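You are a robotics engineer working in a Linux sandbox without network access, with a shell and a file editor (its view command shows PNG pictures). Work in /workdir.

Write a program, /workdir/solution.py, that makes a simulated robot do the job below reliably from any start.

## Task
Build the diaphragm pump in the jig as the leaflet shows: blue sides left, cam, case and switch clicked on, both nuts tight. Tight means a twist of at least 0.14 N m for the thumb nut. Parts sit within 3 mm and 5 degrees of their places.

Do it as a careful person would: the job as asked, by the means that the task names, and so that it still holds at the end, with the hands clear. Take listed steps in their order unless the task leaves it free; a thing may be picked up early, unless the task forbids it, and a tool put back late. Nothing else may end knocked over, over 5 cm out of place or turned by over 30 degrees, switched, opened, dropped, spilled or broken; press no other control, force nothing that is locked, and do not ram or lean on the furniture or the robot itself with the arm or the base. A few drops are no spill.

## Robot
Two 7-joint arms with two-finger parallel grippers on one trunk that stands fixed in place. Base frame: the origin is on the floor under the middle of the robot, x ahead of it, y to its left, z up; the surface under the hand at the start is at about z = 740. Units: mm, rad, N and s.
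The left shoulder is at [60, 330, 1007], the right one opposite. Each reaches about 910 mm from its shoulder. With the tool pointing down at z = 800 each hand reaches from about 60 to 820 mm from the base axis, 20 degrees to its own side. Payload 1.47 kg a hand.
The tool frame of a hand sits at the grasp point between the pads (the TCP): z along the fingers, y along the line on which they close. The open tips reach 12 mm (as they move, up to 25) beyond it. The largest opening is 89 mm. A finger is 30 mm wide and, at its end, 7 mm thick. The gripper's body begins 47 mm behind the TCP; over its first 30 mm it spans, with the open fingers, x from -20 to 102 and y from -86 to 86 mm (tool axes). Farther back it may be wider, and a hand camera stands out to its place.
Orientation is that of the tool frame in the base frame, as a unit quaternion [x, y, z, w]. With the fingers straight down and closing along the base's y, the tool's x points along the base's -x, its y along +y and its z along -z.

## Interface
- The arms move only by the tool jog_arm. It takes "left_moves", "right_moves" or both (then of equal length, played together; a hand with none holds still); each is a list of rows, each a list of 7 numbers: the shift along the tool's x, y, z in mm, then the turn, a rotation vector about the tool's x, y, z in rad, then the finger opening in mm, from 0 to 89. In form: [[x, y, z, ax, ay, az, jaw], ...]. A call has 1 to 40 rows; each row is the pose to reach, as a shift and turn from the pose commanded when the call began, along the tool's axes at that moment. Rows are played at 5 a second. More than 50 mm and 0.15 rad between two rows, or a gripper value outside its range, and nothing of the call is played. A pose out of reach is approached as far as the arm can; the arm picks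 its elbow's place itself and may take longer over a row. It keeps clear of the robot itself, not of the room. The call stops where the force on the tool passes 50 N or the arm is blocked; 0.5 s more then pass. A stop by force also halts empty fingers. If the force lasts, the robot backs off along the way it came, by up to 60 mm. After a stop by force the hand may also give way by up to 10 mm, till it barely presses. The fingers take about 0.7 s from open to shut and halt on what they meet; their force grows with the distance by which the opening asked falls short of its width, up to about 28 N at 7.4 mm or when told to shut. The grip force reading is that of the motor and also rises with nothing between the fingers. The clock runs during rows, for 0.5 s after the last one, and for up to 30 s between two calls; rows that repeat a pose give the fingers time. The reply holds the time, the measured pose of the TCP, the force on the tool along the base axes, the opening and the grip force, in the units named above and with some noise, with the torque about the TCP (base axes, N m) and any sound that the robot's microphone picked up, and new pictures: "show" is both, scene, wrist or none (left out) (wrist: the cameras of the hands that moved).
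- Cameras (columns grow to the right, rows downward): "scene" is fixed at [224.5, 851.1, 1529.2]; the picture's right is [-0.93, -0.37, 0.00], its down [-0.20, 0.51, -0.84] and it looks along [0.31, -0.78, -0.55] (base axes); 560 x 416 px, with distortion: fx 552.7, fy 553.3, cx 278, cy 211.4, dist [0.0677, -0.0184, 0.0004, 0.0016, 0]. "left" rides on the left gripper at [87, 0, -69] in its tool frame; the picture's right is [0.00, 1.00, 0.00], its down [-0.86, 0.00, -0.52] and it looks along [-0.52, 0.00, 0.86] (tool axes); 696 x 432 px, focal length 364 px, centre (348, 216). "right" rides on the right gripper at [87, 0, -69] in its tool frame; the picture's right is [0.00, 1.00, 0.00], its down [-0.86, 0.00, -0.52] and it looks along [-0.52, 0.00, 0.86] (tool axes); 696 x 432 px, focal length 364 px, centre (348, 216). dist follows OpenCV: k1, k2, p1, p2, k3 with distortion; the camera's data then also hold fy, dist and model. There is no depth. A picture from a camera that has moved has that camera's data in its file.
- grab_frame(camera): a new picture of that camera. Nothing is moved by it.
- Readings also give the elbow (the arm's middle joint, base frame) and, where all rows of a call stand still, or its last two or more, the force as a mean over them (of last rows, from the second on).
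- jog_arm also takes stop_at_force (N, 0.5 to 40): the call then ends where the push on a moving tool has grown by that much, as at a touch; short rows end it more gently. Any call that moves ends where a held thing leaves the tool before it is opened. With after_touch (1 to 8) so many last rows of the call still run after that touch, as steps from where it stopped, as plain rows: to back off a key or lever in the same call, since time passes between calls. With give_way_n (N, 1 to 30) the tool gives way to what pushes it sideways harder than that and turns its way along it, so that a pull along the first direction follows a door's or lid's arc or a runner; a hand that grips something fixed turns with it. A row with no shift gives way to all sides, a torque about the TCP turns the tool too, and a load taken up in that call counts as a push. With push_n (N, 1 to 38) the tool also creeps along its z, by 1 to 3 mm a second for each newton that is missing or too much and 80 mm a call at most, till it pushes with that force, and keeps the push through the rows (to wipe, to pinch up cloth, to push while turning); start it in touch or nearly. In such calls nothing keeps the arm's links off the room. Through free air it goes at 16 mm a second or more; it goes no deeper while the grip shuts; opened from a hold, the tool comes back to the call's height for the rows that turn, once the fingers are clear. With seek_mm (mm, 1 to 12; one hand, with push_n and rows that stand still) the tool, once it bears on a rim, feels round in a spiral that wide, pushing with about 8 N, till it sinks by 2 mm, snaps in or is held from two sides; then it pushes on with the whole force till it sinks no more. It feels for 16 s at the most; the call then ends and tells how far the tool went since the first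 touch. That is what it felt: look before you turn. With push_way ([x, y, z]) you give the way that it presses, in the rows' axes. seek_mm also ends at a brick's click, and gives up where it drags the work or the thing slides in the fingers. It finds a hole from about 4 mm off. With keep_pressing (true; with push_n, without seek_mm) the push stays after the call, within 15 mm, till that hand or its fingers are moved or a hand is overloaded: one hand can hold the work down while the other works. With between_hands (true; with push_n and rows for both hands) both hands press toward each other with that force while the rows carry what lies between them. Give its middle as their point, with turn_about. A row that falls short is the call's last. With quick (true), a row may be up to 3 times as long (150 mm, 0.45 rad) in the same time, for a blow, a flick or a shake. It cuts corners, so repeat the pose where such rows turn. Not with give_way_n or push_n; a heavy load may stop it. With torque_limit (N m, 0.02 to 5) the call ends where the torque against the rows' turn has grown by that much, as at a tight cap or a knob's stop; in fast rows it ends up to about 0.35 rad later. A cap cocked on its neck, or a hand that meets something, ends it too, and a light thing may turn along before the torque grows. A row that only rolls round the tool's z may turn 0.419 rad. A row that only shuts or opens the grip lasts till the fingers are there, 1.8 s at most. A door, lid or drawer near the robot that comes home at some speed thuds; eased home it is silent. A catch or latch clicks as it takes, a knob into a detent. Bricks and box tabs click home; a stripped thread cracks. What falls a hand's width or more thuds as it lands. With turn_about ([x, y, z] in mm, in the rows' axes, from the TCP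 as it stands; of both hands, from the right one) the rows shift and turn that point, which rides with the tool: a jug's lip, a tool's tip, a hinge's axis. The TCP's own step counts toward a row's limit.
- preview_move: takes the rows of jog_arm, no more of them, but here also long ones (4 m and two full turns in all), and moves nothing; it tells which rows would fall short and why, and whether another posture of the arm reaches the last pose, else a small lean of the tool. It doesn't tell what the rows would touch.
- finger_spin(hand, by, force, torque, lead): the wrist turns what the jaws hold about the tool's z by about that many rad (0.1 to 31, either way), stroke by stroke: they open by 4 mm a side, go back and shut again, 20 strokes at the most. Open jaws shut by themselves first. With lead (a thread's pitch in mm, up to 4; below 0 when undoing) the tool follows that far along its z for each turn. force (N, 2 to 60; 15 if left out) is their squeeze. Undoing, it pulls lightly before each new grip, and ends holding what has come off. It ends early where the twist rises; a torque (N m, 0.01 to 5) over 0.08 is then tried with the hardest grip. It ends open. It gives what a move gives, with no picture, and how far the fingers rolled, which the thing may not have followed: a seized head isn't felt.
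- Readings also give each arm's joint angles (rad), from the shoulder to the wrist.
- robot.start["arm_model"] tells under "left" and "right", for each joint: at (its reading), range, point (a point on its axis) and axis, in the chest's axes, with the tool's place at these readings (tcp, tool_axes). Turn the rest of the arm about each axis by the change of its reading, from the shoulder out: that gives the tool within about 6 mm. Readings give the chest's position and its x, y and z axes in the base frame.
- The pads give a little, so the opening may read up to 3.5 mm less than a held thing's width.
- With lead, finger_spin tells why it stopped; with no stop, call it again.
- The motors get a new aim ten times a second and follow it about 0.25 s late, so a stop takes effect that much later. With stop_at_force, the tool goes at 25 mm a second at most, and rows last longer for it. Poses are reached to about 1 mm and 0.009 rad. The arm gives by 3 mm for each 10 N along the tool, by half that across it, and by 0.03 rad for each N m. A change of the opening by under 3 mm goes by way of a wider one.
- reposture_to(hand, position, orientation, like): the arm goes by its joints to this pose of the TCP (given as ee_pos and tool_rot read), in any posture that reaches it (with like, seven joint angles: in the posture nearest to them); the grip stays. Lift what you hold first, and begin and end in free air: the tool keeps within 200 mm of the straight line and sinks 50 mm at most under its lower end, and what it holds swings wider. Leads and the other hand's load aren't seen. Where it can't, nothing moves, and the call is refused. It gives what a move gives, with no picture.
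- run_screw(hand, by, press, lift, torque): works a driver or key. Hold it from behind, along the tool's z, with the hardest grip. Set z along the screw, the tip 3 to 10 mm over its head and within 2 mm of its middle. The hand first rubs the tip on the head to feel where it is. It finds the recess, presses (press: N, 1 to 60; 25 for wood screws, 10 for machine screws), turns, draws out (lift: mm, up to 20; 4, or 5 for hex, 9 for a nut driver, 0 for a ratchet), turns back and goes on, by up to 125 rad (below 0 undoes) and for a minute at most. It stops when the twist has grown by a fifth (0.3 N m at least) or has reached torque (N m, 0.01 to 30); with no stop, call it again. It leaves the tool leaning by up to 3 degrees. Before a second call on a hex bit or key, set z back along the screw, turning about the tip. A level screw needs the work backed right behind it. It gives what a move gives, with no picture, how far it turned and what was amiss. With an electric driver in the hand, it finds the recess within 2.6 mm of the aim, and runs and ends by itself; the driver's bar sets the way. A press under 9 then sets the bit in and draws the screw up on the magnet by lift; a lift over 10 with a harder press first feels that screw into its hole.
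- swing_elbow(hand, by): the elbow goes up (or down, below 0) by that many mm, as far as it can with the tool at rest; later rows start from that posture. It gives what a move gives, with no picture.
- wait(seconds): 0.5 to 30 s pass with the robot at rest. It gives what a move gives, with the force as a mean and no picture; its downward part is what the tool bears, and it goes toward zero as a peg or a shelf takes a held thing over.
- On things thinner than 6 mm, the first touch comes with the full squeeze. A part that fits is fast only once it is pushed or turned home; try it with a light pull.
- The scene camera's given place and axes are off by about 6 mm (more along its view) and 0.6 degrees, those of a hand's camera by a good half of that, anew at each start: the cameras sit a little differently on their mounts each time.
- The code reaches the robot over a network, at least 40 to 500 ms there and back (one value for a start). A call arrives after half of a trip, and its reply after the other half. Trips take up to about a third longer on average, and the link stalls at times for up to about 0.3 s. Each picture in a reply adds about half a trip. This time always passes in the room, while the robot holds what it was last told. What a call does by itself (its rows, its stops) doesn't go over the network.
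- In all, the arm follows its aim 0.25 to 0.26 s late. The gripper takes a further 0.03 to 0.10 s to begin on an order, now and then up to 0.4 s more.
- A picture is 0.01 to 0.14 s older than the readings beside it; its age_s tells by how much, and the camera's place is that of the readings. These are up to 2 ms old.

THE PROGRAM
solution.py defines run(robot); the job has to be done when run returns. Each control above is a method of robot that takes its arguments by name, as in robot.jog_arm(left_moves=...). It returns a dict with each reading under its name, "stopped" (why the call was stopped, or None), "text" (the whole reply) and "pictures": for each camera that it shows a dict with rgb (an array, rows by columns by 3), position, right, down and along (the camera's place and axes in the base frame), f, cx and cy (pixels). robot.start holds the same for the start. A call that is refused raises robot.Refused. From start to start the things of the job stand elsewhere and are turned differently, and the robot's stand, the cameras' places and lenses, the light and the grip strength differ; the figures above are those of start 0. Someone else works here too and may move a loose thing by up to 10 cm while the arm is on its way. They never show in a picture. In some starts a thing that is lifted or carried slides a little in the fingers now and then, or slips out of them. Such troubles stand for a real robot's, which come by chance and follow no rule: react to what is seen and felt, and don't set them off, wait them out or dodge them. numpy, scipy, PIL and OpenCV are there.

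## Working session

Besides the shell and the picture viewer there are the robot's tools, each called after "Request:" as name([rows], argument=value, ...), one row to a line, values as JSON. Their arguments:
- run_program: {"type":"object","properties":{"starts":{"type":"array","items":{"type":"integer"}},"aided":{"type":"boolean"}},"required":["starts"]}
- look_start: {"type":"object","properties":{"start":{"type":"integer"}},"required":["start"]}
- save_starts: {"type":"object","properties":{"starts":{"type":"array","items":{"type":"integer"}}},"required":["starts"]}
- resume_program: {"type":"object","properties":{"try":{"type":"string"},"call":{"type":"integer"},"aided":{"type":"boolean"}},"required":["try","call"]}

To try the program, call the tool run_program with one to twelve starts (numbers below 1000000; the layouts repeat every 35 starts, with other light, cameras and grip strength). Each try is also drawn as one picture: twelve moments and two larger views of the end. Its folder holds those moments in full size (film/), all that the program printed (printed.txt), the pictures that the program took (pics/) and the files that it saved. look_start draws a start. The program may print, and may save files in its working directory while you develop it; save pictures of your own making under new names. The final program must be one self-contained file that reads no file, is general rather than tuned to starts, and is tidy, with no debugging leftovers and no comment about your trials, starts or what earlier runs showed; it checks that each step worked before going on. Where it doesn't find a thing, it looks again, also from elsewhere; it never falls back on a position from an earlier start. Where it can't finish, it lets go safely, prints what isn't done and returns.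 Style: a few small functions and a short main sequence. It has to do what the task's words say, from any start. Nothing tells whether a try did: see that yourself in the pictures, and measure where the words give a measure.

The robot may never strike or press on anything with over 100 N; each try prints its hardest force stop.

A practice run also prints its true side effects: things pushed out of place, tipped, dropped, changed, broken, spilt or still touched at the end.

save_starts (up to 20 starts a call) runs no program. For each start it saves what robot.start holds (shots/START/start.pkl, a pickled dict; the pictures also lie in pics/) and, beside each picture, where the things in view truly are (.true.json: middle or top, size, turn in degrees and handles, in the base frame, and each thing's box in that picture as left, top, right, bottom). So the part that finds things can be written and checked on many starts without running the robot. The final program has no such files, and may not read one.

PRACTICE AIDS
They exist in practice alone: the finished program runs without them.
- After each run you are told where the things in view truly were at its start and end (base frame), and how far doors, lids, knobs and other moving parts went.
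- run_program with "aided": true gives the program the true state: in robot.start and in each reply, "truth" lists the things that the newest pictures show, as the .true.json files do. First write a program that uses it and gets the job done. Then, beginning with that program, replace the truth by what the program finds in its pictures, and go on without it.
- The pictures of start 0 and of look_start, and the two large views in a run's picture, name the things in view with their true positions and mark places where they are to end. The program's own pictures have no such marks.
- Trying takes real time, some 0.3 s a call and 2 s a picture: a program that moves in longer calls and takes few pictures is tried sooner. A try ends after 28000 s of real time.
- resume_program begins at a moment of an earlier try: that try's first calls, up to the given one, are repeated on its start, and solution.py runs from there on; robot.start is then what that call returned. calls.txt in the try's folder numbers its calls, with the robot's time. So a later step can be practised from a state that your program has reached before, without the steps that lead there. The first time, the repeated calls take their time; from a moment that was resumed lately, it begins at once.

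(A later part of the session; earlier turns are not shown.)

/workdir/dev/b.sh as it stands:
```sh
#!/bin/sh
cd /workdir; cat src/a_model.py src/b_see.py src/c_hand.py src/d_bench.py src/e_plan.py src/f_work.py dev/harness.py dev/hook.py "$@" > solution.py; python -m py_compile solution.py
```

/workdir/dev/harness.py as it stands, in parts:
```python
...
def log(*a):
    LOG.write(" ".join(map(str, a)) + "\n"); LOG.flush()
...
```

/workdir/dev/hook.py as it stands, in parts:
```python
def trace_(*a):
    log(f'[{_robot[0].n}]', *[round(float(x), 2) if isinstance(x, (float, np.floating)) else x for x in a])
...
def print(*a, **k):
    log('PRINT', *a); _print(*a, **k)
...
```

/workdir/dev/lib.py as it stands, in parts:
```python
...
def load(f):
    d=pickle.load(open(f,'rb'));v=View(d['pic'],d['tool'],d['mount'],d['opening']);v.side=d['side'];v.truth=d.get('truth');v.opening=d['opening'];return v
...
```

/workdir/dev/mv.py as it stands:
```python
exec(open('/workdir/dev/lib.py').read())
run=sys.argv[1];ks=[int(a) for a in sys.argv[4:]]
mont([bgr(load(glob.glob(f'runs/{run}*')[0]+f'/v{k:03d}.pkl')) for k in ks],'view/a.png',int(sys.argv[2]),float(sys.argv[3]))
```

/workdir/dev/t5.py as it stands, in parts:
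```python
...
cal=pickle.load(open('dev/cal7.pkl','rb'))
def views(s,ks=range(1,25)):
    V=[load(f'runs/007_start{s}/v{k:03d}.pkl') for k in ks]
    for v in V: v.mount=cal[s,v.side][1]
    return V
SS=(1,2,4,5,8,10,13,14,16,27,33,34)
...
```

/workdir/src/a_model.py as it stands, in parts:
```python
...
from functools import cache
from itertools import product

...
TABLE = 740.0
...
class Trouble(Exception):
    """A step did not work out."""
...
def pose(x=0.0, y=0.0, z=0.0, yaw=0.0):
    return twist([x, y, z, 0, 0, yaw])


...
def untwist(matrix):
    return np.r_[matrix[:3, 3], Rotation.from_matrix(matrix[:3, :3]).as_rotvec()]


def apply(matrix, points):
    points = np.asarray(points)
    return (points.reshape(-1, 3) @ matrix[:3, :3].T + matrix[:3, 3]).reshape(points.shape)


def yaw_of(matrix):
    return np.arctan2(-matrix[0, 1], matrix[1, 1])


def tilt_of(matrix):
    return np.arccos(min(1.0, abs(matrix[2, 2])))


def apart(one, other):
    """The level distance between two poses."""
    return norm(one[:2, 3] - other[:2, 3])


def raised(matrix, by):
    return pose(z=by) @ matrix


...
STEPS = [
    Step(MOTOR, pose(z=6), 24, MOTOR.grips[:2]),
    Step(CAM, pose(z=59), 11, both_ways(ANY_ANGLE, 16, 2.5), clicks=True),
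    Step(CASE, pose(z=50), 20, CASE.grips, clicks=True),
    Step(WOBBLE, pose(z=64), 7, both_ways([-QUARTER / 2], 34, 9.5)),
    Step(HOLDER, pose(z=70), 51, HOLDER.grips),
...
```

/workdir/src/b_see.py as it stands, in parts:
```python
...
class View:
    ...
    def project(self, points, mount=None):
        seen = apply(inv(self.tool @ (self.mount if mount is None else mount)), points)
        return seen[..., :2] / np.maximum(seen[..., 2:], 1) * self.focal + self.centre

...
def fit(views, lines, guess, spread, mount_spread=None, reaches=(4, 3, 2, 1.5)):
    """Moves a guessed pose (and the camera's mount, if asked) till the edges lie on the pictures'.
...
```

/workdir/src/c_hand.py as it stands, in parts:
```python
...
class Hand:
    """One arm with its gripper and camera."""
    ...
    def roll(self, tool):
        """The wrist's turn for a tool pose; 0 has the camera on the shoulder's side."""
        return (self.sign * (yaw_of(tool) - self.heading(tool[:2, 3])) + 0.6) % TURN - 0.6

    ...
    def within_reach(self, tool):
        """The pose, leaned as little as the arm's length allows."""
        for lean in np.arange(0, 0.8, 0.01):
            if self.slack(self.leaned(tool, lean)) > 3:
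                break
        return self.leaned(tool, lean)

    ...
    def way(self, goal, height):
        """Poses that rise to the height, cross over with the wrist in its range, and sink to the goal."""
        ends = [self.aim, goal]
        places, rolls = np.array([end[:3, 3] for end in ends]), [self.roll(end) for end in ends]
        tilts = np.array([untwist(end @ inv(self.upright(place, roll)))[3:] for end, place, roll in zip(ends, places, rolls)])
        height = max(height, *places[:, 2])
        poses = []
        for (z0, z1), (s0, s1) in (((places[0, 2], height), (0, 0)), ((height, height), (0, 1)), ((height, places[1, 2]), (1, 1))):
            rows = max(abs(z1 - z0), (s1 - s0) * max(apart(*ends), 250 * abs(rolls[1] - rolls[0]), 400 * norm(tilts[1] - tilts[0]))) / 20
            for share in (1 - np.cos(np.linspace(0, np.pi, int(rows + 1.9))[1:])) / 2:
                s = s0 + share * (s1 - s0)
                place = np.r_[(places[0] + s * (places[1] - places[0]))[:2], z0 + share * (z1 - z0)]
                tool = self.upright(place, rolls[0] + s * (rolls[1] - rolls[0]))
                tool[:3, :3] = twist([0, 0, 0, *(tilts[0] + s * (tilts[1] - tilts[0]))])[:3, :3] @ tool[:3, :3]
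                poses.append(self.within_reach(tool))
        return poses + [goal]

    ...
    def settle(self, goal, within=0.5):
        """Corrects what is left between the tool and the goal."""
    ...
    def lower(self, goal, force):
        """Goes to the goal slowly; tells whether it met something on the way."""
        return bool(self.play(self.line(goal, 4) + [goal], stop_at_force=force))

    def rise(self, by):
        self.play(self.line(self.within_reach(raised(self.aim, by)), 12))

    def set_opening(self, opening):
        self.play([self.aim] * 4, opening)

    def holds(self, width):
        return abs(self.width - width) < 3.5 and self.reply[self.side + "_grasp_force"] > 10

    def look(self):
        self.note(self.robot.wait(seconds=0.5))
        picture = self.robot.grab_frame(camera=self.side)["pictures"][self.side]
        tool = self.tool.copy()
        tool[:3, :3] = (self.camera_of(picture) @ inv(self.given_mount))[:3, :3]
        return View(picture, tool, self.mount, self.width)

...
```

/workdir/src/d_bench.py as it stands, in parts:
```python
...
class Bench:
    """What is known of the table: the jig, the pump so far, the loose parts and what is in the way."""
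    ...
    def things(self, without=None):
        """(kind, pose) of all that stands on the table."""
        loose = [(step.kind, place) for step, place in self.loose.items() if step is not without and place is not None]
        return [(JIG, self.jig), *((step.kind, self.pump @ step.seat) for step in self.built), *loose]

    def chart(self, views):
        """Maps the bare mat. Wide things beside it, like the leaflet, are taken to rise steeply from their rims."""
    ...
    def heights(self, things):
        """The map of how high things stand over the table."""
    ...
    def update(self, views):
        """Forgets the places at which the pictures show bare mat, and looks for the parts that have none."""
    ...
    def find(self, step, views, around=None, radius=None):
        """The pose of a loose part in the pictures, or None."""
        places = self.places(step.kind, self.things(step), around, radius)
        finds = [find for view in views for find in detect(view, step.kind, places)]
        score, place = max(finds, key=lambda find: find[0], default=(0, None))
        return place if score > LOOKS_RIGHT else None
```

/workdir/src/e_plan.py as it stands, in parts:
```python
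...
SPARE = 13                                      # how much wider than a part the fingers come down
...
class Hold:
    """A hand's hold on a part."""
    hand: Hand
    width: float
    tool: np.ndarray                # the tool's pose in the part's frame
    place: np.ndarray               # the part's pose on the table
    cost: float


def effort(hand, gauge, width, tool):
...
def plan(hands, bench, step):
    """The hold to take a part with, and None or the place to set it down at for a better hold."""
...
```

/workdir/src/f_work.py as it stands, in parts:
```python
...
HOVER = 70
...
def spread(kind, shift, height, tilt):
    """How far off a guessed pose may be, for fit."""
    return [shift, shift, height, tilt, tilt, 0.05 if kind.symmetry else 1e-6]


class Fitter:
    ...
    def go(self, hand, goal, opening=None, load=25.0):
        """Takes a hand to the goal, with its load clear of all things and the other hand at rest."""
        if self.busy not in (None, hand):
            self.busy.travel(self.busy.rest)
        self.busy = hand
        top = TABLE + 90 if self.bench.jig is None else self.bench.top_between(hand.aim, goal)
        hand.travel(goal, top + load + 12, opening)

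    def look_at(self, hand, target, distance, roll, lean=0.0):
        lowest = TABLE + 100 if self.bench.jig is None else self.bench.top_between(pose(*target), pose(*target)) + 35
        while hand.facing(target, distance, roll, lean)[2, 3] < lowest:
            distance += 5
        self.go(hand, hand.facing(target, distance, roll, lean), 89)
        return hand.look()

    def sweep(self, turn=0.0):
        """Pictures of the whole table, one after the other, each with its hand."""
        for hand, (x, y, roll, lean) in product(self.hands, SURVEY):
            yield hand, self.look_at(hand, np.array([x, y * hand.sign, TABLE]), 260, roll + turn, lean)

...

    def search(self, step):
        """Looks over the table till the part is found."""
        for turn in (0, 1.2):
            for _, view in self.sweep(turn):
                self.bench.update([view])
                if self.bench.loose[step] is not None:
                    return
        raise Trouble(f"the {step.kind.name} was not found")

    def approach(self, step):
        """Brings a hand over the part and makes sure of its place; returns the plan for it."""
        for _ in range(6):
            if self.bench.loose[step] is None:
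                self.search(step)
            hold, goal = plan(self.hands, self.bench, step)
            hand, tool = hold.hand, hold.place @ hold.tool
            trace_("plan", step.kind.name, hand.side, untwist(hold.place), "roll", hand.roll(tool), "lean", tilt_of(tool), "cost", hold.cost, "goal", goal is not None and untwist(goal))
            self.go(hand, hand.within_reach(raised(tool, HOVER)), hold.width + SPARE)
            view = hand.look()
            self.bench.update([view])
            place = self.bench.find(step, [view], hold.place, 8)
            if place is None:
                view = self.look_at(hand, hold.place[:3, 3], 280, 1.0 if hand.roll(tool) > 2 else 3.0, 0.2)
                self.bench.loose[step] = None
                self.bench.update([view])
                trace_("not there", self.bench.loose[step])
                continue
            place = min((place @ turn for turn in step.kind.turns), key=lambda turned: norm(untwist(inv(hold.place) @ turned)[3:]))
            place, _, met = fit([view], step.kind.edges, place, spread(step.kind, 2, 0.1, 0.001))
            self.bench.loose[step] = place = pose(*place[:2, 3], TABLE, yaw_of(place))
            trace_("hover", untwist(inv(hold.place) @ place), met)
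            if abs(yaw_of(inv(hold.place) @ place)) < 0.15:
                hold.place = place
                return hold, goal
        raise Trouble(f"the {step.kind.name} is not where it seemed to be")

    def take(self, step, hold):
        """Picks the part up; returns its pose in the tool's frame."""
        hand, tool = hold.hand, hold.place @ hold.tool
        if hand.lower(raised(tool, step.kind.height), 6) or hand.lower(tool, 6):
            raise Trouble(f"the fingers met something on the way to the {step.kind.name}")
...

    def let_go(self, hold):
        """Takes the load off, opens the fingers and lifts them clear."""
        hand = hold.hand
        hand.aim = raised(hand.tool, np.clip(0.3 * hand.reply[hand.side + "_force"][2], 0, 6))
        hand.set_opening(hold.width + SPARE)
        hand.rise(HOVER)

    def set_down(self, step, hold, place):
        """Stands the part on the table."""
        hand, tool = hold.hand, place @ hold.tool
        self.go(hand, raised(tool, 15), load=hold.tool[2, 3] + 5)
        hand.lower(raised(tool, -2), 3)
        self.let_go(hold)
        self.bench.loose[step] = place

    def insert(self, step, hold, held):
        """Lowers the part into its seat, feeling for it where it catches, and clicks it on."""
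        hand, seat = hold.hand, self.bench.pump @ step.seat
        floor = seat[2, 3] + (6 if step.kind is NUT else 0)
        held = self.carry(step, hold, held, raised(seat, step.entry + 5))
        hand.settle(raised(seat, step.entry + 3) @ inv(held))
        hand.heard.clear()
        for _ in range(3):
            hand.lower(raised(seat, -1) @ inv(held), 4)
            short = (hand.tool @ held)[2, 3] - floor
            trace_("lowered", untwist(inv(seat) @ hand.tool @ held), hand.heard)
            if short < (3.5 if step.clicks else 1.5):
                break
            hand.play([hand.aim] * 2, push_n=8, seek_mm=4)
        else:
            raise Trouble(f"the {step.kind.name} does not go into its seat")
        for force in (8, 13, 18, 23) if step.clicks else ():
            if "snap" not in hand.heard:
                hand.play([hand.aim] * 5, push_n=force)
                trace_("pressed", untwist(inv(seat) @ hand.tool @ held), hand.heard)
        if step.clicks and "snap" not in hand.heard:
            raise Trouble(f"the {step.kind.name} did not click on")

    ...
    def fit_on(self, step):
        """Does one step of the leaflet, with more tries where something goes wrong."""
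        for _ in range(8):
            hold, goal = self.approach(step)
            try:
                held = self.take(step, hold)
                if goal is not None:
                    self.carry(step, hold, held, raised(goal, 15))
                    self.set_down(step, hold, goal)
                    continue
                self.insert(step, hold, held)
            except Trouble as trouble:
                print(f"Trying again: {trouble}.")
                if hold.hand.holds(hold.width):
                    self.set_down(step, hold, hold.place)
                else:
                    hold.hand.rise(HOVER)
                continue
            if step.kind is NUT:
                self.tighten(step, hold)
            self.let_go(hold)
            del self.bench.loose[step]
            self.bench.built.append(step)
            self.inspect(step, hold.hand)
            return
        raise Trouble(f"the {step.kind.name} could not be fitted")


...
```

```bash
cd /workdir; export OMP_NUM_THREADS=1 OPENBLAS_NUM_THREADS=1; cat >> src/b_see.py <<'E'


def slide(before, after, outline):
    """By how many rows a held part has moved between two pictures, and how alike it looks there."""
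    mask = np.zeros_like(before.clear)
    cv2.fillConvexPoly(mask, cv2.convexHull(np.int32(before.project(outline))), 1)
    rows, columns = np.nonzero((cv2.dilate(mask, np.ones((5, 5))) & before.clear)[:-25])
    first, second = (np.tanh(norm(cv2.Sobel(np.log(cv2.GaussianBlur(view.rgb, (0, 0), 0.8) + 20), -1, 0, 1), axis=2) / 0.8)
                     for view in (before, after))
    scores = [np.corrcoef(first[rows, columns], second[rows + by, columns])[0, 1] for by in range(-25, 26)]
    return np.argmax(scores) - 25, max(scores)
E
python - <<'E'
p='src/f_work.py'; s=open(p).read()
a=s.index("    def search(self");b=s.index("    def let_go")
s=s[:a]+'''    def search(self, step):
        """Looks round the busy hand, and then over the whole table, till the part is found."""
        hand, below = self.busy, np.r_[self.busy.tool[:2, 3], TABLE]
        nearby = ((hand, self.look_at(hand, below, 280, roll, lean)) for roll, lean in ((3, 0.4), (0.8, -0.2)))
        for _, view in chain(nearby, self.sweep(), self.sweep(1.2)):
            self.bench.update([view])
            if self.bench.loose[step] is not None:
                return
        raise Trouble(f"the {step.kind.name} was not found")

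    def locate(self, step, view, guess):
        """The exact pose of a loose part that should stand near the guess, or None."""
        starts, found = [guess], self.bench.find(step, [view], guess, 8)
        if found is not None:
            starts.append(min((found @ turn for turn in step.kind.turns), key=lambda turned: abs(yaw_of(inv(guess) @ turned))))
        fits = [fit([view], step.kind.edges, start, spread(step.kind, 2, 0.1, 0.001), reaches=(6, 4, 3, 2, 1.5)) for start in starts]
        place, _, met = max(fits, key=lambda result: result[2])
        trace_("hover", untwist(inv(guess) @ place), [round(float(f[2]), 2) for f in fits])
        return pose(*place[:2, 3], TABLE, yaw_of(place)) if met > 0.33 else None

    def approach(self, step):
        """Brings a hand over the part and makes sure of its place; returns the plan for it."""
        for _ in range(6):
            if self.bench.loose[step] is None:
                self.search(step)
            hold, goal = plan(self.hands, self.bench, step)
            hand, tool = hold.hand, hold.place @ hold.tool
            trace_("plan", step.kind.name, hand.side, untwist(hold.place)[[0, 1, 5]], "roll", hand.roll(tool), "lean", tilt_of(tool), "cost", hold.cost, "goal", goal is not None and untwist(goal)[[0, 1, 5]])
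            self.go(hand, hand.within_reach(raised(tool, HOVER)), hold.width + SPARE)
            view = hand.look()
            self.bench.update([view])
            self.bench.loose[step] = place = self.locate(step, view, hold.place)
            if place is not None and abs(yaw_of(inv(hold.place) @ place)) < 0.15:
                hold.place = place
                return hold, goal
        raise Trouble(f"the {step.kind.name} is not where it seemed to be")

    def take(self, step, hold):
        """Shuts the fingers on the part and notes how it lies in them."""
        hand, tool = hold.hand, hold.place @ hold.tool
        if hand.lower(raised(tool, step.kind.height), 6) or hand.lower(tool, 6):
            raise Trouble(f"the fingers met something on the way to the {step.kind.name}")
        hand.settle(tool, 0.8)
        hand.set_opening(hold.width - 12)
        hold.view = hand.look()
        place, _, met = fit([hold.view], step.kind.edges, hold.place, spread(step.kind, 1, 0.2, 0.005), reaches=(5, 3, 2, 1.5))
        trace_("taken", untwist(inv(hold.place) @ place), met, hand.width)
        if not hand.holds(hold.width) or met < 0.22:
            self.let_go(hold)
            raise Trouble(f"the fingers missed the {step.kind.name}")
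        self.bench.loose[step], hold.tool = None, inv(place) @ hold.view.tool

    def carry(self, step, hold, place):
        """Carries the part to a place in the air and checks that it has not slid in the fingers."""
        self.go(hold.hand, place @ hold.tool, load=hold.tool[2, 3])
        rows, alike = slide(hold.view, hold.hand.look(), apply(hold.view.tool @ inv(hold.tool), step.kind.outline))
        trace_("carried", rows, alike, hold.hand.width)
        if not hold.hand.holds(hold.width) or abs(rows) > 2 or alike < 0.4:
            raise Trouble(f"the {step.kind.name} slid in the fingers")

'''+s[b:]
s=s.replace("def insert(self, step, hold, held):","def insert(self, step, hold):")
s=s.replace("        held = self.carry(step, hold, held, raised(seat, step.entry + 5))\n        hand.settle(raised(seat, step.entry + 3) @ inv(held))","        self.carry(step, hold, raised(seat, step.entry + 5))\n        hand.settle(raised(seat, step.entry + 3) @ hold.tool)")
s=s.replace("hand.lower(raised(seat, -1) @ inv(held), 4)","hand.lower(raised(seat, -1) @ hold.tool, 4)").replace("hand.tool @ held","hand.tool @ inv(hold.tool)")
s=s.replace("held = self.take(step, hold)","self.take(step, hold)").replace("self.carry(step, hold, held, raised(goal, 15))","self.carry(step, hold, raised(goal, 15))").replace("self.insert(step, hold, held)","self.insert(step, hold)")
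s=s.replace('''        self.go(hand, raised(tool, 15), load=hold.tool[2, 3] + 5)
''','''        if apart(hand.tool, tool) > 4:
            self.go(hand, raised(tool, 15), load=hold.tool[2, 3] + 5)
''')
s=s.replace('''                else:
                    hold.hand.rise(HOVER)''','''                elif hold.hand.tool[2, 3] < TABLE + HOVER + 20:
                    hold.hand.rise(HOVER)''')
open(p,'w').write(s)
p='src/e_plan.py'; s=open(p).read()
s=s.replace("    cost: float\n","    cost: float\n    view: View = None               # the picture taken when the fingers had shut\n")
open(p,'w').write(s)
p='src/a_model.py'; s=open(p).read()
s=s.replace("from itertools import product","from itertools import chain, product")
open(p,'w').write(s)
p='src/c_hand.py'; s=open(p).read()
s=s.replace("250 * abs(rolls[1] - rolls[0]), 400 * norm(tilts[1] - tilts[0]))) / 20","300 * abs(rolls[1] - rolls[0]), 400 * norm(tilts[1] - tilts[0]))) / 28")
open(p,'w').write(s)
E
cat > dev/t9.py <<'E'
exec(open('/workdir/dev/t5.py').read().split("if __name__")[0]);exec(''.join(open(f'src/{f}.py').read() for f in('c_hand','d_bench','e_plan')))
for s in ([int(a) for a in sys.argv[1:]] or SS):
    class R: start=pickle.load(open(f'shots/{s}/start.pkl','rb'))
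    hands=[Hand(R,x) for x in('left','right')]
    V=views(s,range(1,25));B=Bench();B.jig=B.pump=cal[s,'left'][0];B.chart(V);B.update(V[:12])
    H=B.heights(B.things());cv2.imwrite('view/b.png',np.dstack([np.clip(H*3,0,255),B.mat*90,np.clip(H,0,255)+(H>0)*60]).clip(0,255).astype('u1')[::-1,::-1])
    out=[]
    for st in STEPS:
        o=''
        for k in range(4):
            try: h,g=plan(hands,B,st)
            except Trouble as e: o+='NONE';break
            o+=f"{h.hand.side[0]}{h.cost:.1f}"
            if g is None: break
            o+=f"~{tilt_of(h.tool):.2f}>";B.loose[st]=g
        out.append(o);del B.loose[st];B.built.append(st)
    print(s,' '.join(out))
E
python dev/t9.py 1 2 10 13 16 33 34 27; sh dev/b.sh
```

```text
1 l0.8 l0.6 l0.5 l0.6 l0.6 r0.6~0.00>l1.0 l0.5 l0.5 l2.3~0.30>l0.8 l0.4 l0.6 r0.1~0.00>l0.6
2 l0.7 r2.4~0.30>l0.6 l0.8 r1.9 l1.0 l2.5~0.30>l1.2 l0.7 l1.2 r0.5~0.00>l1.4 l1.5 l2.4 r2.0
10 l0.4 l0.9 l0.5 l0.5 l0.6 l1.2 l1.1 l0.6 l1.2 l0.3 l0.4 r0.4~0.00>l0.5
13 l0.7 l3.3~0.45>l0.6 l0.9 l0.9 l1.0 r2.5 l0.8 r1.1 r2.4~0.30>l1.0 r1.6 l3.2 r2.1
16 r2.3~0.30>r0.8 l3.1~0.45>r0.6 l1.5 r1.1 r1.2 r1.1 r1.3 r0.8 r1.1 r0.7 r1.0 r0.8
33 r0.6 l1.5~0.15>r0.3 l1.1 r0.4 l1.9 r1.5 r0.7 r0.5 r1.6 r0.3 r1.1 r0.4
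34 r1.7~0.15>l0.5 l0.6 l1.7~0.15>l0.6 l0.6 l1.6~0.15>l0.6 l0.8 r3.2~0.45>l0.5 l1.9 l1.0 l0.4 l0.7 l1.8
27 l0.6 l0.9 l5.7 l1.6~0.15>r0.5 l0.7 r1.1 l0.4 r0.7 l4.8 l0.5 r0.7 r0.5
```

View /workdir/view/b.png

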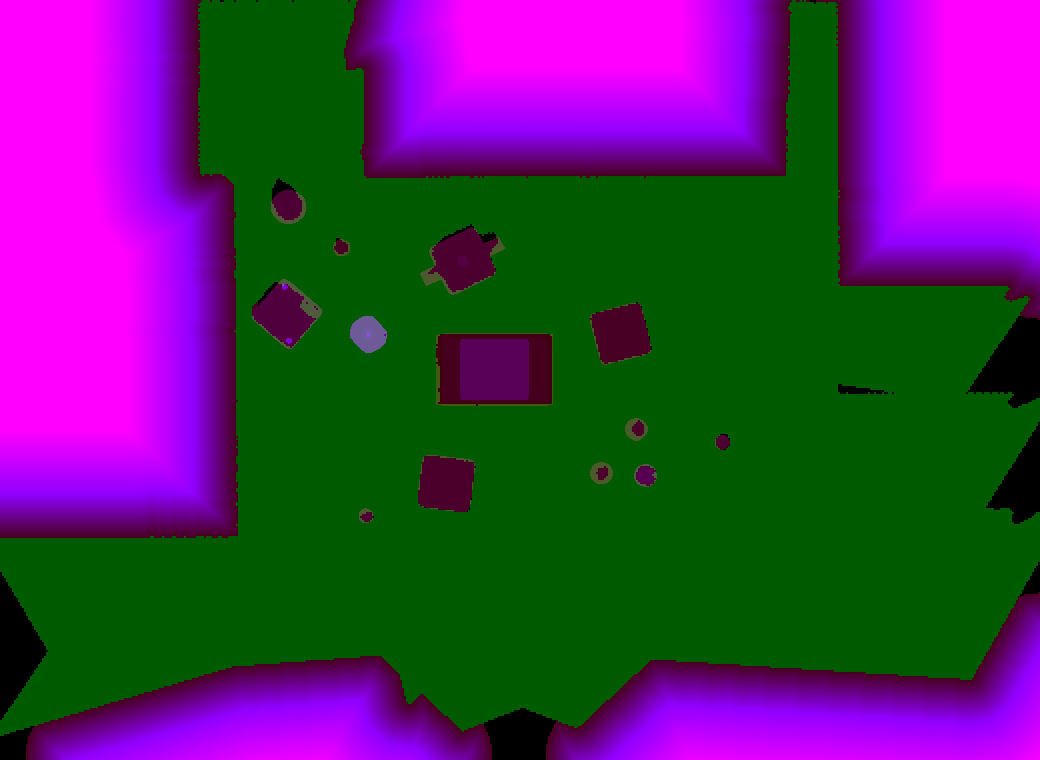

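Request:
run_program(starts=[0,3,17,20,26,27,34,13])

```text
start 0: the program ran to its end; ended at 1010 s after 400 calls; force stops 0; side effects: none; picture: runs/024_start0/film.png
truly, at the start (base frame, mm): large motor middle [715.0, 124.0, 772.0], turned 113.0 degrees; wobble plate middle [430.0, -7.0, 748.0], turned 107.0 degrees; diaphragm holder middle [521.0, 93.0, 747.0], turned 146.0 degrees; valve plate middle [747.0, -146.0, 746.0], turned 117.0 degrees; blue inlet valve middle [587.0, 5.0, 748.0], turned 171.0 degrees; red outlet valve middle [517.0, 0.0, 748.0], turned -25.0 degrees; pump head middle [673.0, -258.0, 751.0], turned -154.0 degrees; brass cam middle [754.0, 30.0, 745.0], turned 76.0 degrees; crank case middle [625.0, 106.0, 775.0], turned 34.0 degrees; thumb nut middle [534.0, -88.0, 747.0], turned -44.0 degrees; thumb nut middle [591.0, -129.0, 747.0], turned 128.0 degrees; pressure switch middle [562.0, -219.0, 753.0], turned -111.0 degrees; piped intake weight middle [707.0, 264.0, 757.0], turned 90.0 degrees; short intake tube middle [712.0, 315.0, 760.0]; piped bottle collar middle [743.0, 342.0, 770.0], turned -90.0 degrees; leaded lamp plate middle [767.0, 305.0, 770.0], turned -90.0 degrees
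truly, at the end (base frame, mm): large motor middle [660.0, -24.0, 778.0], turned 89.0 degrees; diaphragm holder middle [660.0, -24.0, 817.0], turned 88.0 degrees; valve plate middle [660.0, -24.0, 830.0], turned -93.0 degrees; blue inlet valve middle [661.0, -13.0, 838.0], turned 78.0 degrees; pump head middle [660.0, -25.0, 847.0], turned -93.0 degrees; brass cam middle [660.0, -24.0, 805.0], turned 65.0 degrees; crank case middle [660.0, -24.0, 826.0], turned 87.0 degrees; thumb nut middle [642.0, -4.0, 859.0], turned -82.0 degrees; thumb nut middle [678.0, -44.0, 859.0], turned 102.0 degrees; pressure switch middle [660.0, -25.0, 865.0], turned -78.0 degrees; leaded battery cell middle [717.0, 438.0, 765.0], turned -180.0 degrees; short intake tube middle [712.0, 315.0, 760.0]; piped intake weight middle [707.0, 264.0, 757.0], turned 90.0 degrees; red cell wire middle [734.0, 422.0, 757.0]; black cell wire middle [736.0, 417.0, 757.0]; piped bottle collar middle [743.0, 342.0, 770.0], turned -90.0 degrees
Trying again: the right hand was stopped on its way.
The pump is built.

start 3: the program ran to its end; ended at 1046 s after 424 calls; force stops 0; side effects: none; picture: runs/024_start3/film.png
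truly, at the start (base frame, mm): large motor middle [708.0, 53.0, 772.0], turned 166.0 degrees; wobble plate middle [729.0, 230.0, 748.0], turned -8.0 degrees; diaphragm holder middle [418.0, 141.0, 747.0], turned 62.0 degrees; valve plate middle [416.0, -69.0, 746.0], turned 150.0 degrees; blue inlet valve middle [500.0, -262.0, 748.0], turned -14.0 degrees; red outlet valve middle [726.0, -49.0, 748.0], turned 117.0 degrees; pump head middle [797.0, -247.0, 751.0], turned -113.0 degrees; brass cam middle [747.0, 145.0, 745.0], turned 55.0 degrees; crank case middle [577.0, 163.0, 775.0], turned -130.0 degrees; thumb nut middle [536.0, -75.0, 747.0], turned 100.0 degrees; thumb nut middle [677.0, -53.0, 747.0], turned 175.0 degrees; pressure switch middle [543.0, -227.0, 753.0], turned 173.0 degrees; piped intake weight middle [657.0, 314.0, 757.0], turned 90.0 degrees; short intake tube middle [662.0, 365.0, 760.0]; leaded lamp plate middle [717.0, 355.0, 770.0], turned -90.0 degrees; piped bottle collar middle [693.0, 392.0, 770.0], turned -90.0 degrees
truly, at the end (base frame, mm): large motor middle [610.0, 25.0, 778.0], turned -90.0 degrees; diaphragm holder middle [609.0, 25.0, 817.0], turned 92.0 degrees; valve plate middle [609.0, 25.0, 830.0], turned -88.0 degrees; pump head middle [610.0, 25.0, 847.0], turned -89.0 degrees; crank case middle [610.0, 25.0, 826.0], turned -88.0 degrees; thumb nut middle [590.0, 44.0, 859.0], turned 56.0 degrees; thumb nut middle [629.0, 7.0, 859.0], turned -77.0 degrees; pressure switch middle [610.0, 25.0, 865.0], turned -153.0 degrees; piped intake weight middle [657.0, 314.0, 757.0], turned 90.0 degrees; short feed tube middle [719.0, 400.0, 773.0]; leaded lamp plate middle [717.0, 355.0, 770.0], turned -90.0 degrees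; leaded pump middle [717.0, 448.0, 770.0], turned -90.0 degrees; black motor wire middle [737.0, 515.0, 762.0]; black lamp wire middle [761.0, 461.0, 759.0]; red motor wire middle [748.0, 516.0, 760.0]; red lamp wire middle [767.0, 460.0, 757.0]
Trying again: the motor slid in the fingers.
The pump is built.

start 17: the program ran to its end; ended at 1138 s after 468 calls; force stops 0; side effects: none; picture: runs/024_start17/film.png
truly, at the start (base frame, mm): large motor middle [581.0, -147.0, 772.0], turned -167.0 degrees; wobble plate middle [671.0, 69.0, 748.0], turned 80.0 degrees; diaphragm holder middle [473.0, 26.0, 747.0], turned 2.0 degrees; valve plate middle [593.0, -245.0, 746.0], turned -8.0 degrees; blue inlet valve middle [664.0, 234.0, 748.0], turned 18.0 degrees; red outlet valve middle [526.0, -102.0, 748.0], turned 91.0 degrees; pump head middle [700.0, -178.0, 751.0], turned -130.0 degrees; brass cam middle [533.0, 98.0, 745.0], turned -111.0 degrees; crank case middle [634.0, 159.0, 775.0], turned -76.0 degrees; thumb nut middle [563.0, -87.0, 747.0], turned -178.0 degrees; thumb nut middle [617.0, -80.0, 747.0], turned 100.0 degrees; pressure switch middle [372.0, -151.0, 753.0], turned -121.0 degrees; short intake tube middle [662.0, 365.0, 760.0]; leaded lamp plate middle [717.0, 355.0, 770.0], turned -90.0 degrees; piped bottle collar middle [693.0, 392.0, 770.0], turned -90.0 degrees; short feed tube middle [719.0, 400.0, 773.0]
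truly, at the end (base frame, mm): diaphragm holder middle [610.0, 26.0, 817.0], turned 91.0 degrees; valve plate middle [610.0, 26.0, 830.0], turned -89.0 degrees; pump head middle [610.0, 25.0, 847.0], turned -89.0 degrees; crank case middle [610.0, 26.0, 826.0], turned -89.0 degrees; thumb nut middle [591.0, 44.0, 859.0], turned 148.0 degrees; thumb nut middle [630.0, 7.0, 859.0], turned 34.0 degrees; pressure switch middle [610.0, 25.0, 865.0], turned -109.0 degrees; short intake tube middle [662.0, 365.0, 760.0]; piped intake weight middle [657.0, 314.0, 757.0], turned 90.0 degrees; piped bottle collar middle [693.0, 392.0, 770.0], turned -90.0 degrees; red cell wire middle [684.0, 472.0, 757.0]; black cell wire middle [686.0, 467.0, 757.0]; short feed tube middle [719.0, 400.0, 773.0]; leaded lamp plate middle [717.0, 355.0, 770.0], turned -90.0 degrees; leaded pump middle [717.0, 448.0, 770.0], turned -90.0 degrees; black motor wire middle [737.0, 515.0, 762.0]
The pump is built.

start 20: the program ran to its end; ended at 217 s after 106 calls; force stops 0; side effects: none; picture: runs/024_start20/film.png
truly, at the start (base frame, mm): large motor middle [448.0, 217.0, 772.0], turned -168.0 degrees; wobble plate middle [533.0, 206.0, 748.0], turned 12.0 degrees; diaphragm holder middle [614.0, 260.0, 747.0], turned 25.0 degrees; valve plate middle [766.0, -173.0, 746.0], turned 162.0 degrees; blue inlet valve middle [611.0, -41.0, 748.0], turned -76.0 degrees; red outlet valve middle [760.0, 28.0, 748.0], turned 134.0 degrees; pump head middle [511.0, 21.0, 751.0], turned -111.0 degrees; brass cam middle [778.0, 160.0, 745.0], turned -153.0 degrees; crank case middle [764.0, 269.0, 775.0], turned -163.0 degrees; thumb nut middle [573.0, 130.0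, 747.0], turned -179.0 degrees; thumb nut middle [743.0, -54.0, 747.0], turned 75.0 degrees; pressure switch middle [522.0, -110.0, 753.0], turned -141.0 degrees
truly, at the end (base frame, mm): large motor middle [660.0, 75.0, 778.0], turned -91.0 degrees; wobble plate middle [533.0, 206.0, 748.0], turned 12.0 degrees; diaphragm holder middle [614.0, 260.0, 747.0], turned 25.0 degrees; valve plate middle [766.0, -173.0, 746.0], turned 162.0 degrees; blue inlet valve middle [611.0, -41.0, 748.0], turned -76.0 degrees; red outlet valve middle [760.0, 28.0, 748.0], turned 134.0 degrees; pump head middle [511.0, 21.0, 751.0], turned -111.0 degrees; brass cam middle [778.0, 160.0, 745.0], turned -153.0 degrees; crank case middle [764.0, 269.0, 775.0], turned -163.0 degrees; thumb nut middle [573.0, 130.0, 747.0], turned -179.0 degrees; thumb nut middle [743.0, -54.0, 747.0], turned 75.0 degrees; pressure switch middle [522.0, -110.0, 753.0], turned -141.0 degrees; piped intake weight middle [707.0, 364.0, 757.0], turned 90.0 degrees; short intake tube middle [712.0, 415.0, 760.0]; leaded lamp plate middle [767.0, 405.0, 770.0], turned -90.0 degrees
Stopped: the motor does not sit right.

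start 26: the program ran to its end; ended at 219 s after 85 calls; force stops 0; side effects: none; picture: runs/024_start26/film.png
truly, at the start (base frame, mm): large motor middle [823.0, 340.0, 772.0], turned 179.0 degrees; wobble plate middle [541.0, 152.0, 748.0], turned -165.0 degrees; diaphragm holder middle [464.0, 142.0, 747.0], turned -75.0 degrees; valve plate middle [617.0, -51.0, 746.0], turned 32.0 degrees; blue inlet valve middle [578.0, 90.0, 748.0], turned -93.0 degrees; red outlet valve middle [746.0, 175.0, 748.0], turned -16.0 degrees; pump head middle [513.0, 4.0, 751.0], turned -16.0 degrees; brass cam middle [728.0, 237.0, 745.0], turned -166.0 degrees; crank case middle [591.0, 276.0, 775.0], turned -117.0 degrees; thumb nut middle [712.0, -20.0, 747.0], turned 21.0 degrees; thumb nut middle [744.0, 72.0, 747.0], turned 95.0 degrees; pressure switch middle [631.0, -131.0, 753.0], turned -97.0 degrees
truly, at the end (base frame, mm): large motor middle [823.0, 340.0, 772.0], turned 179.0 degrees; wobble plate middle [541.0, 152.0, 748.0], turned -165.0 degrees; diaphragm holder middle [464.0, 142.0, 747.0], turned -75.0 degrees; valve plate middle [617.0, -51.0, 746.0], turned 32.0 degrees; blue inlet valve middle [578.0, 90.0, 748.0], turned -93.0 degrees; red outlet valve middle [746.0, 175.0, 748.0], turned -16.0 degrees; pump head middle [513.0, 4.0, 751.0], turned -16.0 degrees; brass cam middle [728.0, 237.0, 745.0], turned -166.0 degrees; crank case middle [591.0, 276.0, 775.0], turned -117.0 degrees; thumb nut middle [712.0, -20.0, 747.0], turned 21.0 degrees; thumb nut middle [744.0, 72.0, 747.0], turned 95.0 degrees; pressure switch middle [631.0, -131.0, 753.0], turned -97.0 degrees; piped intake weight middle [707.0, 414.0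, 757.0], turned 90.0 degrees; short intake tube middle [712.0, 465.0, 760.0]; piped bottle collar middle [743.0, 492.0, 770.0], turned -90.0 degrees; leaded lamp plate middle [767.0, 455.0, 770.0], turned -90.0 degrees
Stopped: the jig was not found.

start 27: the program ran to its end; ended at 209 s after 85 calls; force stops 0; side effects: none; picture: runs/024_start27/film.png
truly, at the start (base frame, mm): large motor middle [645.0, 150.0, 772.0], turned -133.0 degrees; wobble plate middle [773.0, 230.0, 748.0], turned -166.0 degrees; diaphragm holder middle [496.0, 73.0, 747.0], turned -7.0 degrees; valve plate middle [646.0, -101.0, 746.0], turned -76.0 degrees; blue inlet valve middle [464.0, 153.0, 748.0], turned 6.0 degrees; red outlet valve middle [537.0, -203.0, 748.0], turned 169.0 degrees; pump head middle [718.0, 56.0, 751.0], turned -64.0 degrees; brass cam middle [732.0, 178.0, 745.0], turned 76.0 degrees; crank case middle [665.0, 233.0, 775.0], turned 140.0 degrees; thumb nut middle [506.0, -82.0, 747.0], turned -8.0 degrees; thumb nut middle [550.0, -117.0, 747.0], turned 84.0 degrees; pressure switch middle [505.0, -126.0, 753.0], turned 19.0 degrees; piped intake weight middle [657.0, 314.0, 757.0], turned 90.0 degrees; short intake tube middle [662.0, 365.0, 760.0]; piped bottle collar middle [693.0, 392.0, 770.0], turned -90.0 degrees; leaded lamp plate middle [717.0, 355.0, 770.0], turned -90.0 degrees
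truly, at the end (base frame, mm): large motor middle [645.0, 150.0, 772.0], turned -133.0 degrees; wobble plate middle [773.0, 230.0, 748.0], turned -166.0 degrees; diaphragm holder middle [496.0, 73.0, 747.0], turned -7.0 degrees; valve plate middle [646.0, -101.0, 746.0], turned -76.0 degrees; blue inlet valve middle [464.0, 153.0, 748.0], turned 6.0 degrees; red outlet valve middle [537.0, -203.0, 748.0], turned 169.0 degrees; pump head middle [718.0, 56.0, 751.0], turned -64.0 degrees; brass cam middle [732.0, 178.0, 745.0], turned 76.0 degrees; crank case middle [665.0, 233.0, 775.0], turned 140.0 degrees; thumb nut middle [506.0, -82.0, 747.0], turned -8.0 degrees; thumb nut middle [550.0, -117.0, 747.0], turned 84.0 degrees; pressure switch middle [505.0, -126.0, 753.0], turned 19.0 degrees; short intake tube middle [662.0, 365.0, 760.0]; piped intake weight middle [657.0, 314.0, 757.0], turned 90.0 degrees; leaded battery cell middle [667.0, 488.0, 765.0], turned -180.0 degrees; piped bottle collar middle [693.0, 392.0, 770.0], turned -90.0 degrees
Stopped: there is no room to take hold of the motor.

start 34: the program ran to its end; ended at 184 s after 80 calls; force stops 0; side effects: none; picture: runs/024_start34/film.png
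truly, at the start (base frame, mm): large motor middle [732.0, -69.0, 772.0], turned 17.0 degrees; wobble plate middle [526.0, 244.0, 748.0], turned 52.0 degrees; diaphragm holder middle [756.0, 160.0, 747.0], turned 153.0 degrees; valve plate middle [588.0, -10.0, 746.0], turned -71.0 degrees; blue inlet valve middle [811.0, -93.0, 748.0], turned 119.0 degrees; red outlet valve middle [633.0, -100.0, 748.0], turned -5.0 degrees; pump head middle [496.0, -96.0, 751.0], turned -6.0 degrees; brass cam middle [686.0, 240.0, 745.0], turned -54.0 degrees; crank case middle [782.0, 321.0, 775.0], turned 37.0 degrees; thumb nut middle [578.0, 67.0, 747.0], turned -105.0 degrees; thumb nut middle [477.0, 57.0, 747.0], turned 13.0 degrees; pressure switch middle [655.0, -49.0, 753.0], turned 135.0 degrees; piped intake weight middle [707.0, 414.0, 757.0], turned 90.0 degrees
truly, at the end (base frame, mm): large motor middle [732.0, -69.0, 772.0], turned 17.0 degrees; wobble plate middle [526.0, 244.0, 748.0], turned 52.0 degrees; diaphragm holder middle [756.0, 160.0, 747.0], turned 153.0 degrees; valve plate middle [588.0, -10.0, 746.0], turned -71.0 degrees; blue inlet valve middle [811.0, -93.0, 748.0], turned 119.0 degrees; red outlet valve middle [633.0, -100.0, 748.0], turned -5.0 degrees; pump head middle [496.0, -96.0, 751.0], turned -6.0 degrees; brass cam middle [686.0, 240.0, 745.0], turned -54.0 degrees; crank case middle [782.0, 321.0, 775.0], turned 37.0 degrees; thumb nut middle [578.0, 67.0, 747.0], turned -105.0 degrees; thumb nut middle [477.0, 57.0, 747.0], turned 13.0 degrees; pressure switch middle [655.0, -49.0, 753.0], turned 135.0 degrees; piped intake weight middle [707.0, 414.0, 757.0], turned 90.0 degrees; short intake tube middle [712.0, 465.0,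 760.0]; leaded lamp plate middle [767.0, 455.0, 770.0], turned -90.0 degrees
Stopped: the jig was not found.

start 13: the program ran to its end; ended at 1036 s after 408 calls; force stops 0; side effects: none; picture: runs/024_start13/film.png
truly, at the start (base frame, mm): large motor middle [507.0, 125.0, 772.0], turned -107.0 degrees; wobble plate middle [614.0, 122.0, 748.0], turned -138.0 degrees; diaphragm holder middle [478.0, -132.0, 747.0], turned 77.0 degrees; valve plate middle [718.0, -204.0, 746.0], turned -162.0 degrees; blue inlet valve middle [545.0, -49.0, 748.0], turned -146.0 degrees; red outlet valve middle [528.0, -197.0, 748.0], turned 110.0 degrees; pump head middle [813.0, -261.0, 751.0], turned -119.0 degrees; brass cam middle [791.0, 24.0, 745.0], turned -36.0 degrees; crank case middle [610.0, 205.0, 775.0], turned 25.0 degrees; thumb nut middle [582.0, -118.0, 747.0], turned -5.0 degrees; thumb nut middle [652.0, -100.0, 747.0], turned -175.0 degrees; pressure switch middle [515.0, -264.0, 753.0], turned 92.0 degrees; piped intake weight middle [707.0, 314.0, 757.0], turned 90.0 degrees; short intake tube middle [712.0, 365.0, 760.0]
truly, at the end (base frame, mm): large motor middle [660.0, 26.0, 778.0], turned -92.0 degrees; diaphragm holder middle [660.0, 26.0, 817.0], turned 89.0 degrees; valve plate middle [659.0, 26.0, 830.0], turned -91.0 degrees; pump head middle [659.0, 26.0, 848.0], turned -91.0 degrees; crank case middle [660.0, 26.0, 826.0], turned 89.0 degrees; thumb nut middle [641.0, 45.0, 859.0], turned -59.0 degrees; thumb nut middle [753.0, 2.0, 751.0], turned 82.0 degrees; pressure switch middle [515.0, -264.0, 753.0], turned 92.0 degrees; pump clamp middle [545.0, 640.0, 752.0], turned -90.0 degrees; short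 intake tube middle [712.0, 365.0, 760.0]; piped intake weight middle [707.0, 314.0, 757.0], turned 90.0 degrees; leaded battery cell middle [717.0, 488.0, 765.0], turned -180.0 degrees; piped bottle collar middle [743.0, 392.0, 770.0], turned -90.0 degrees; red cell wire middle [734.0, 472.0, 757.0]; black cell wire middle [736.0, 467.0, 757.0]; leaded lamp plate middle [767.0, 355.0, 770.0], turned -90.0 degrees
Trying again: the right hand was stopped on its way.
Stopped: the thumb nut does not get tight.
```

```bash
cd /workdir; cat > dev/sm.sh <<'E'
#!/bin/sh
# summary of a batch: sm.sh RUN
for d in /workdir/runs/$1_*; do echo "$(basename $d): done $(grep -c '== done' $d/log.txt)"; grep -n -E 'PRINT|Error|FAILED|pop|thud|crack' $d/log.txt | cut -c1-${2:-170}; done
E
sh dev/sm.sh 024
```

```text
024_start0: done 12
128:TRAVEL FAILED right goal [661.22 -23.76 891.36] roll 0.48697962316457655 tilt 0.0004183059553201747 at [ 740.1 -137.3  897.7] 2.7533788892954703 0.016497815422460732 
129:PRINT Trying again: the right hand was stopped on its way.
250:PRINT The pump is built.
024_start13: done 10
127:   #219 t462 jog_arm right {} pos [ 708.9 -166.6  898.6] F [ 0.1  1.7 -0.4] T [-0.09 -0.02  0.01] w 39.9 g 0.0 | heard: thud stopped in row 10 (right hand): the held 
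128:TRAVEL FAILED right goal [660.6   26.34 891.85] roll 0.5214039632784228 tilt 0.0060286126770897576 at [ 708.9 -166.6  898.6] 1.3216492623401415 0.004472072601072936 j
129:PRINT Trying again: the right hand was stopped on its way.
251:   #401 t1015 finger_spin left {'by': 13, 'lead': 0.8, 'torque': 0.26} pos [680.8   5.6 885.8] F [-0.1 -0.2  0. ] T [-0.05  0.02 -0.01] w 0.0 g 19.1 | heard: thud fin
257:PRINT Stopped: the thumb nut does not get tight.
024_start17: done 12
251:PRINT The pump is built.
024_start20: done 0
42:PRINT Stopped: the motor does not sit right.
024_start26: done 0
25:PRINT Stopped: the jig was not found.
024_start27: done 0
32:PRINT Stopped: there is no room to take hold of the motor.
024_start3: done 12
37:PRINT Trying again: the motor slid in the fingers.
250:PRINT The pump is built.
024_start34: done 0
25:PRINT Stopped: the jig was not found.
```

```bash
cd /workdir; export OMP_NUM_THREADS=1 OPENBLAS_NUM_THREADS=1; python dev/mv.py 024_start26 4 0.58 1 2 3 4 5 6 7 8 9 10 11 12; cp view/a.png view/b.png;  python dev/mv.py 024_start34 4 0.58 1 2 3 4 5 6 7 8 9 10 11 12
```

```text
(no output)
```

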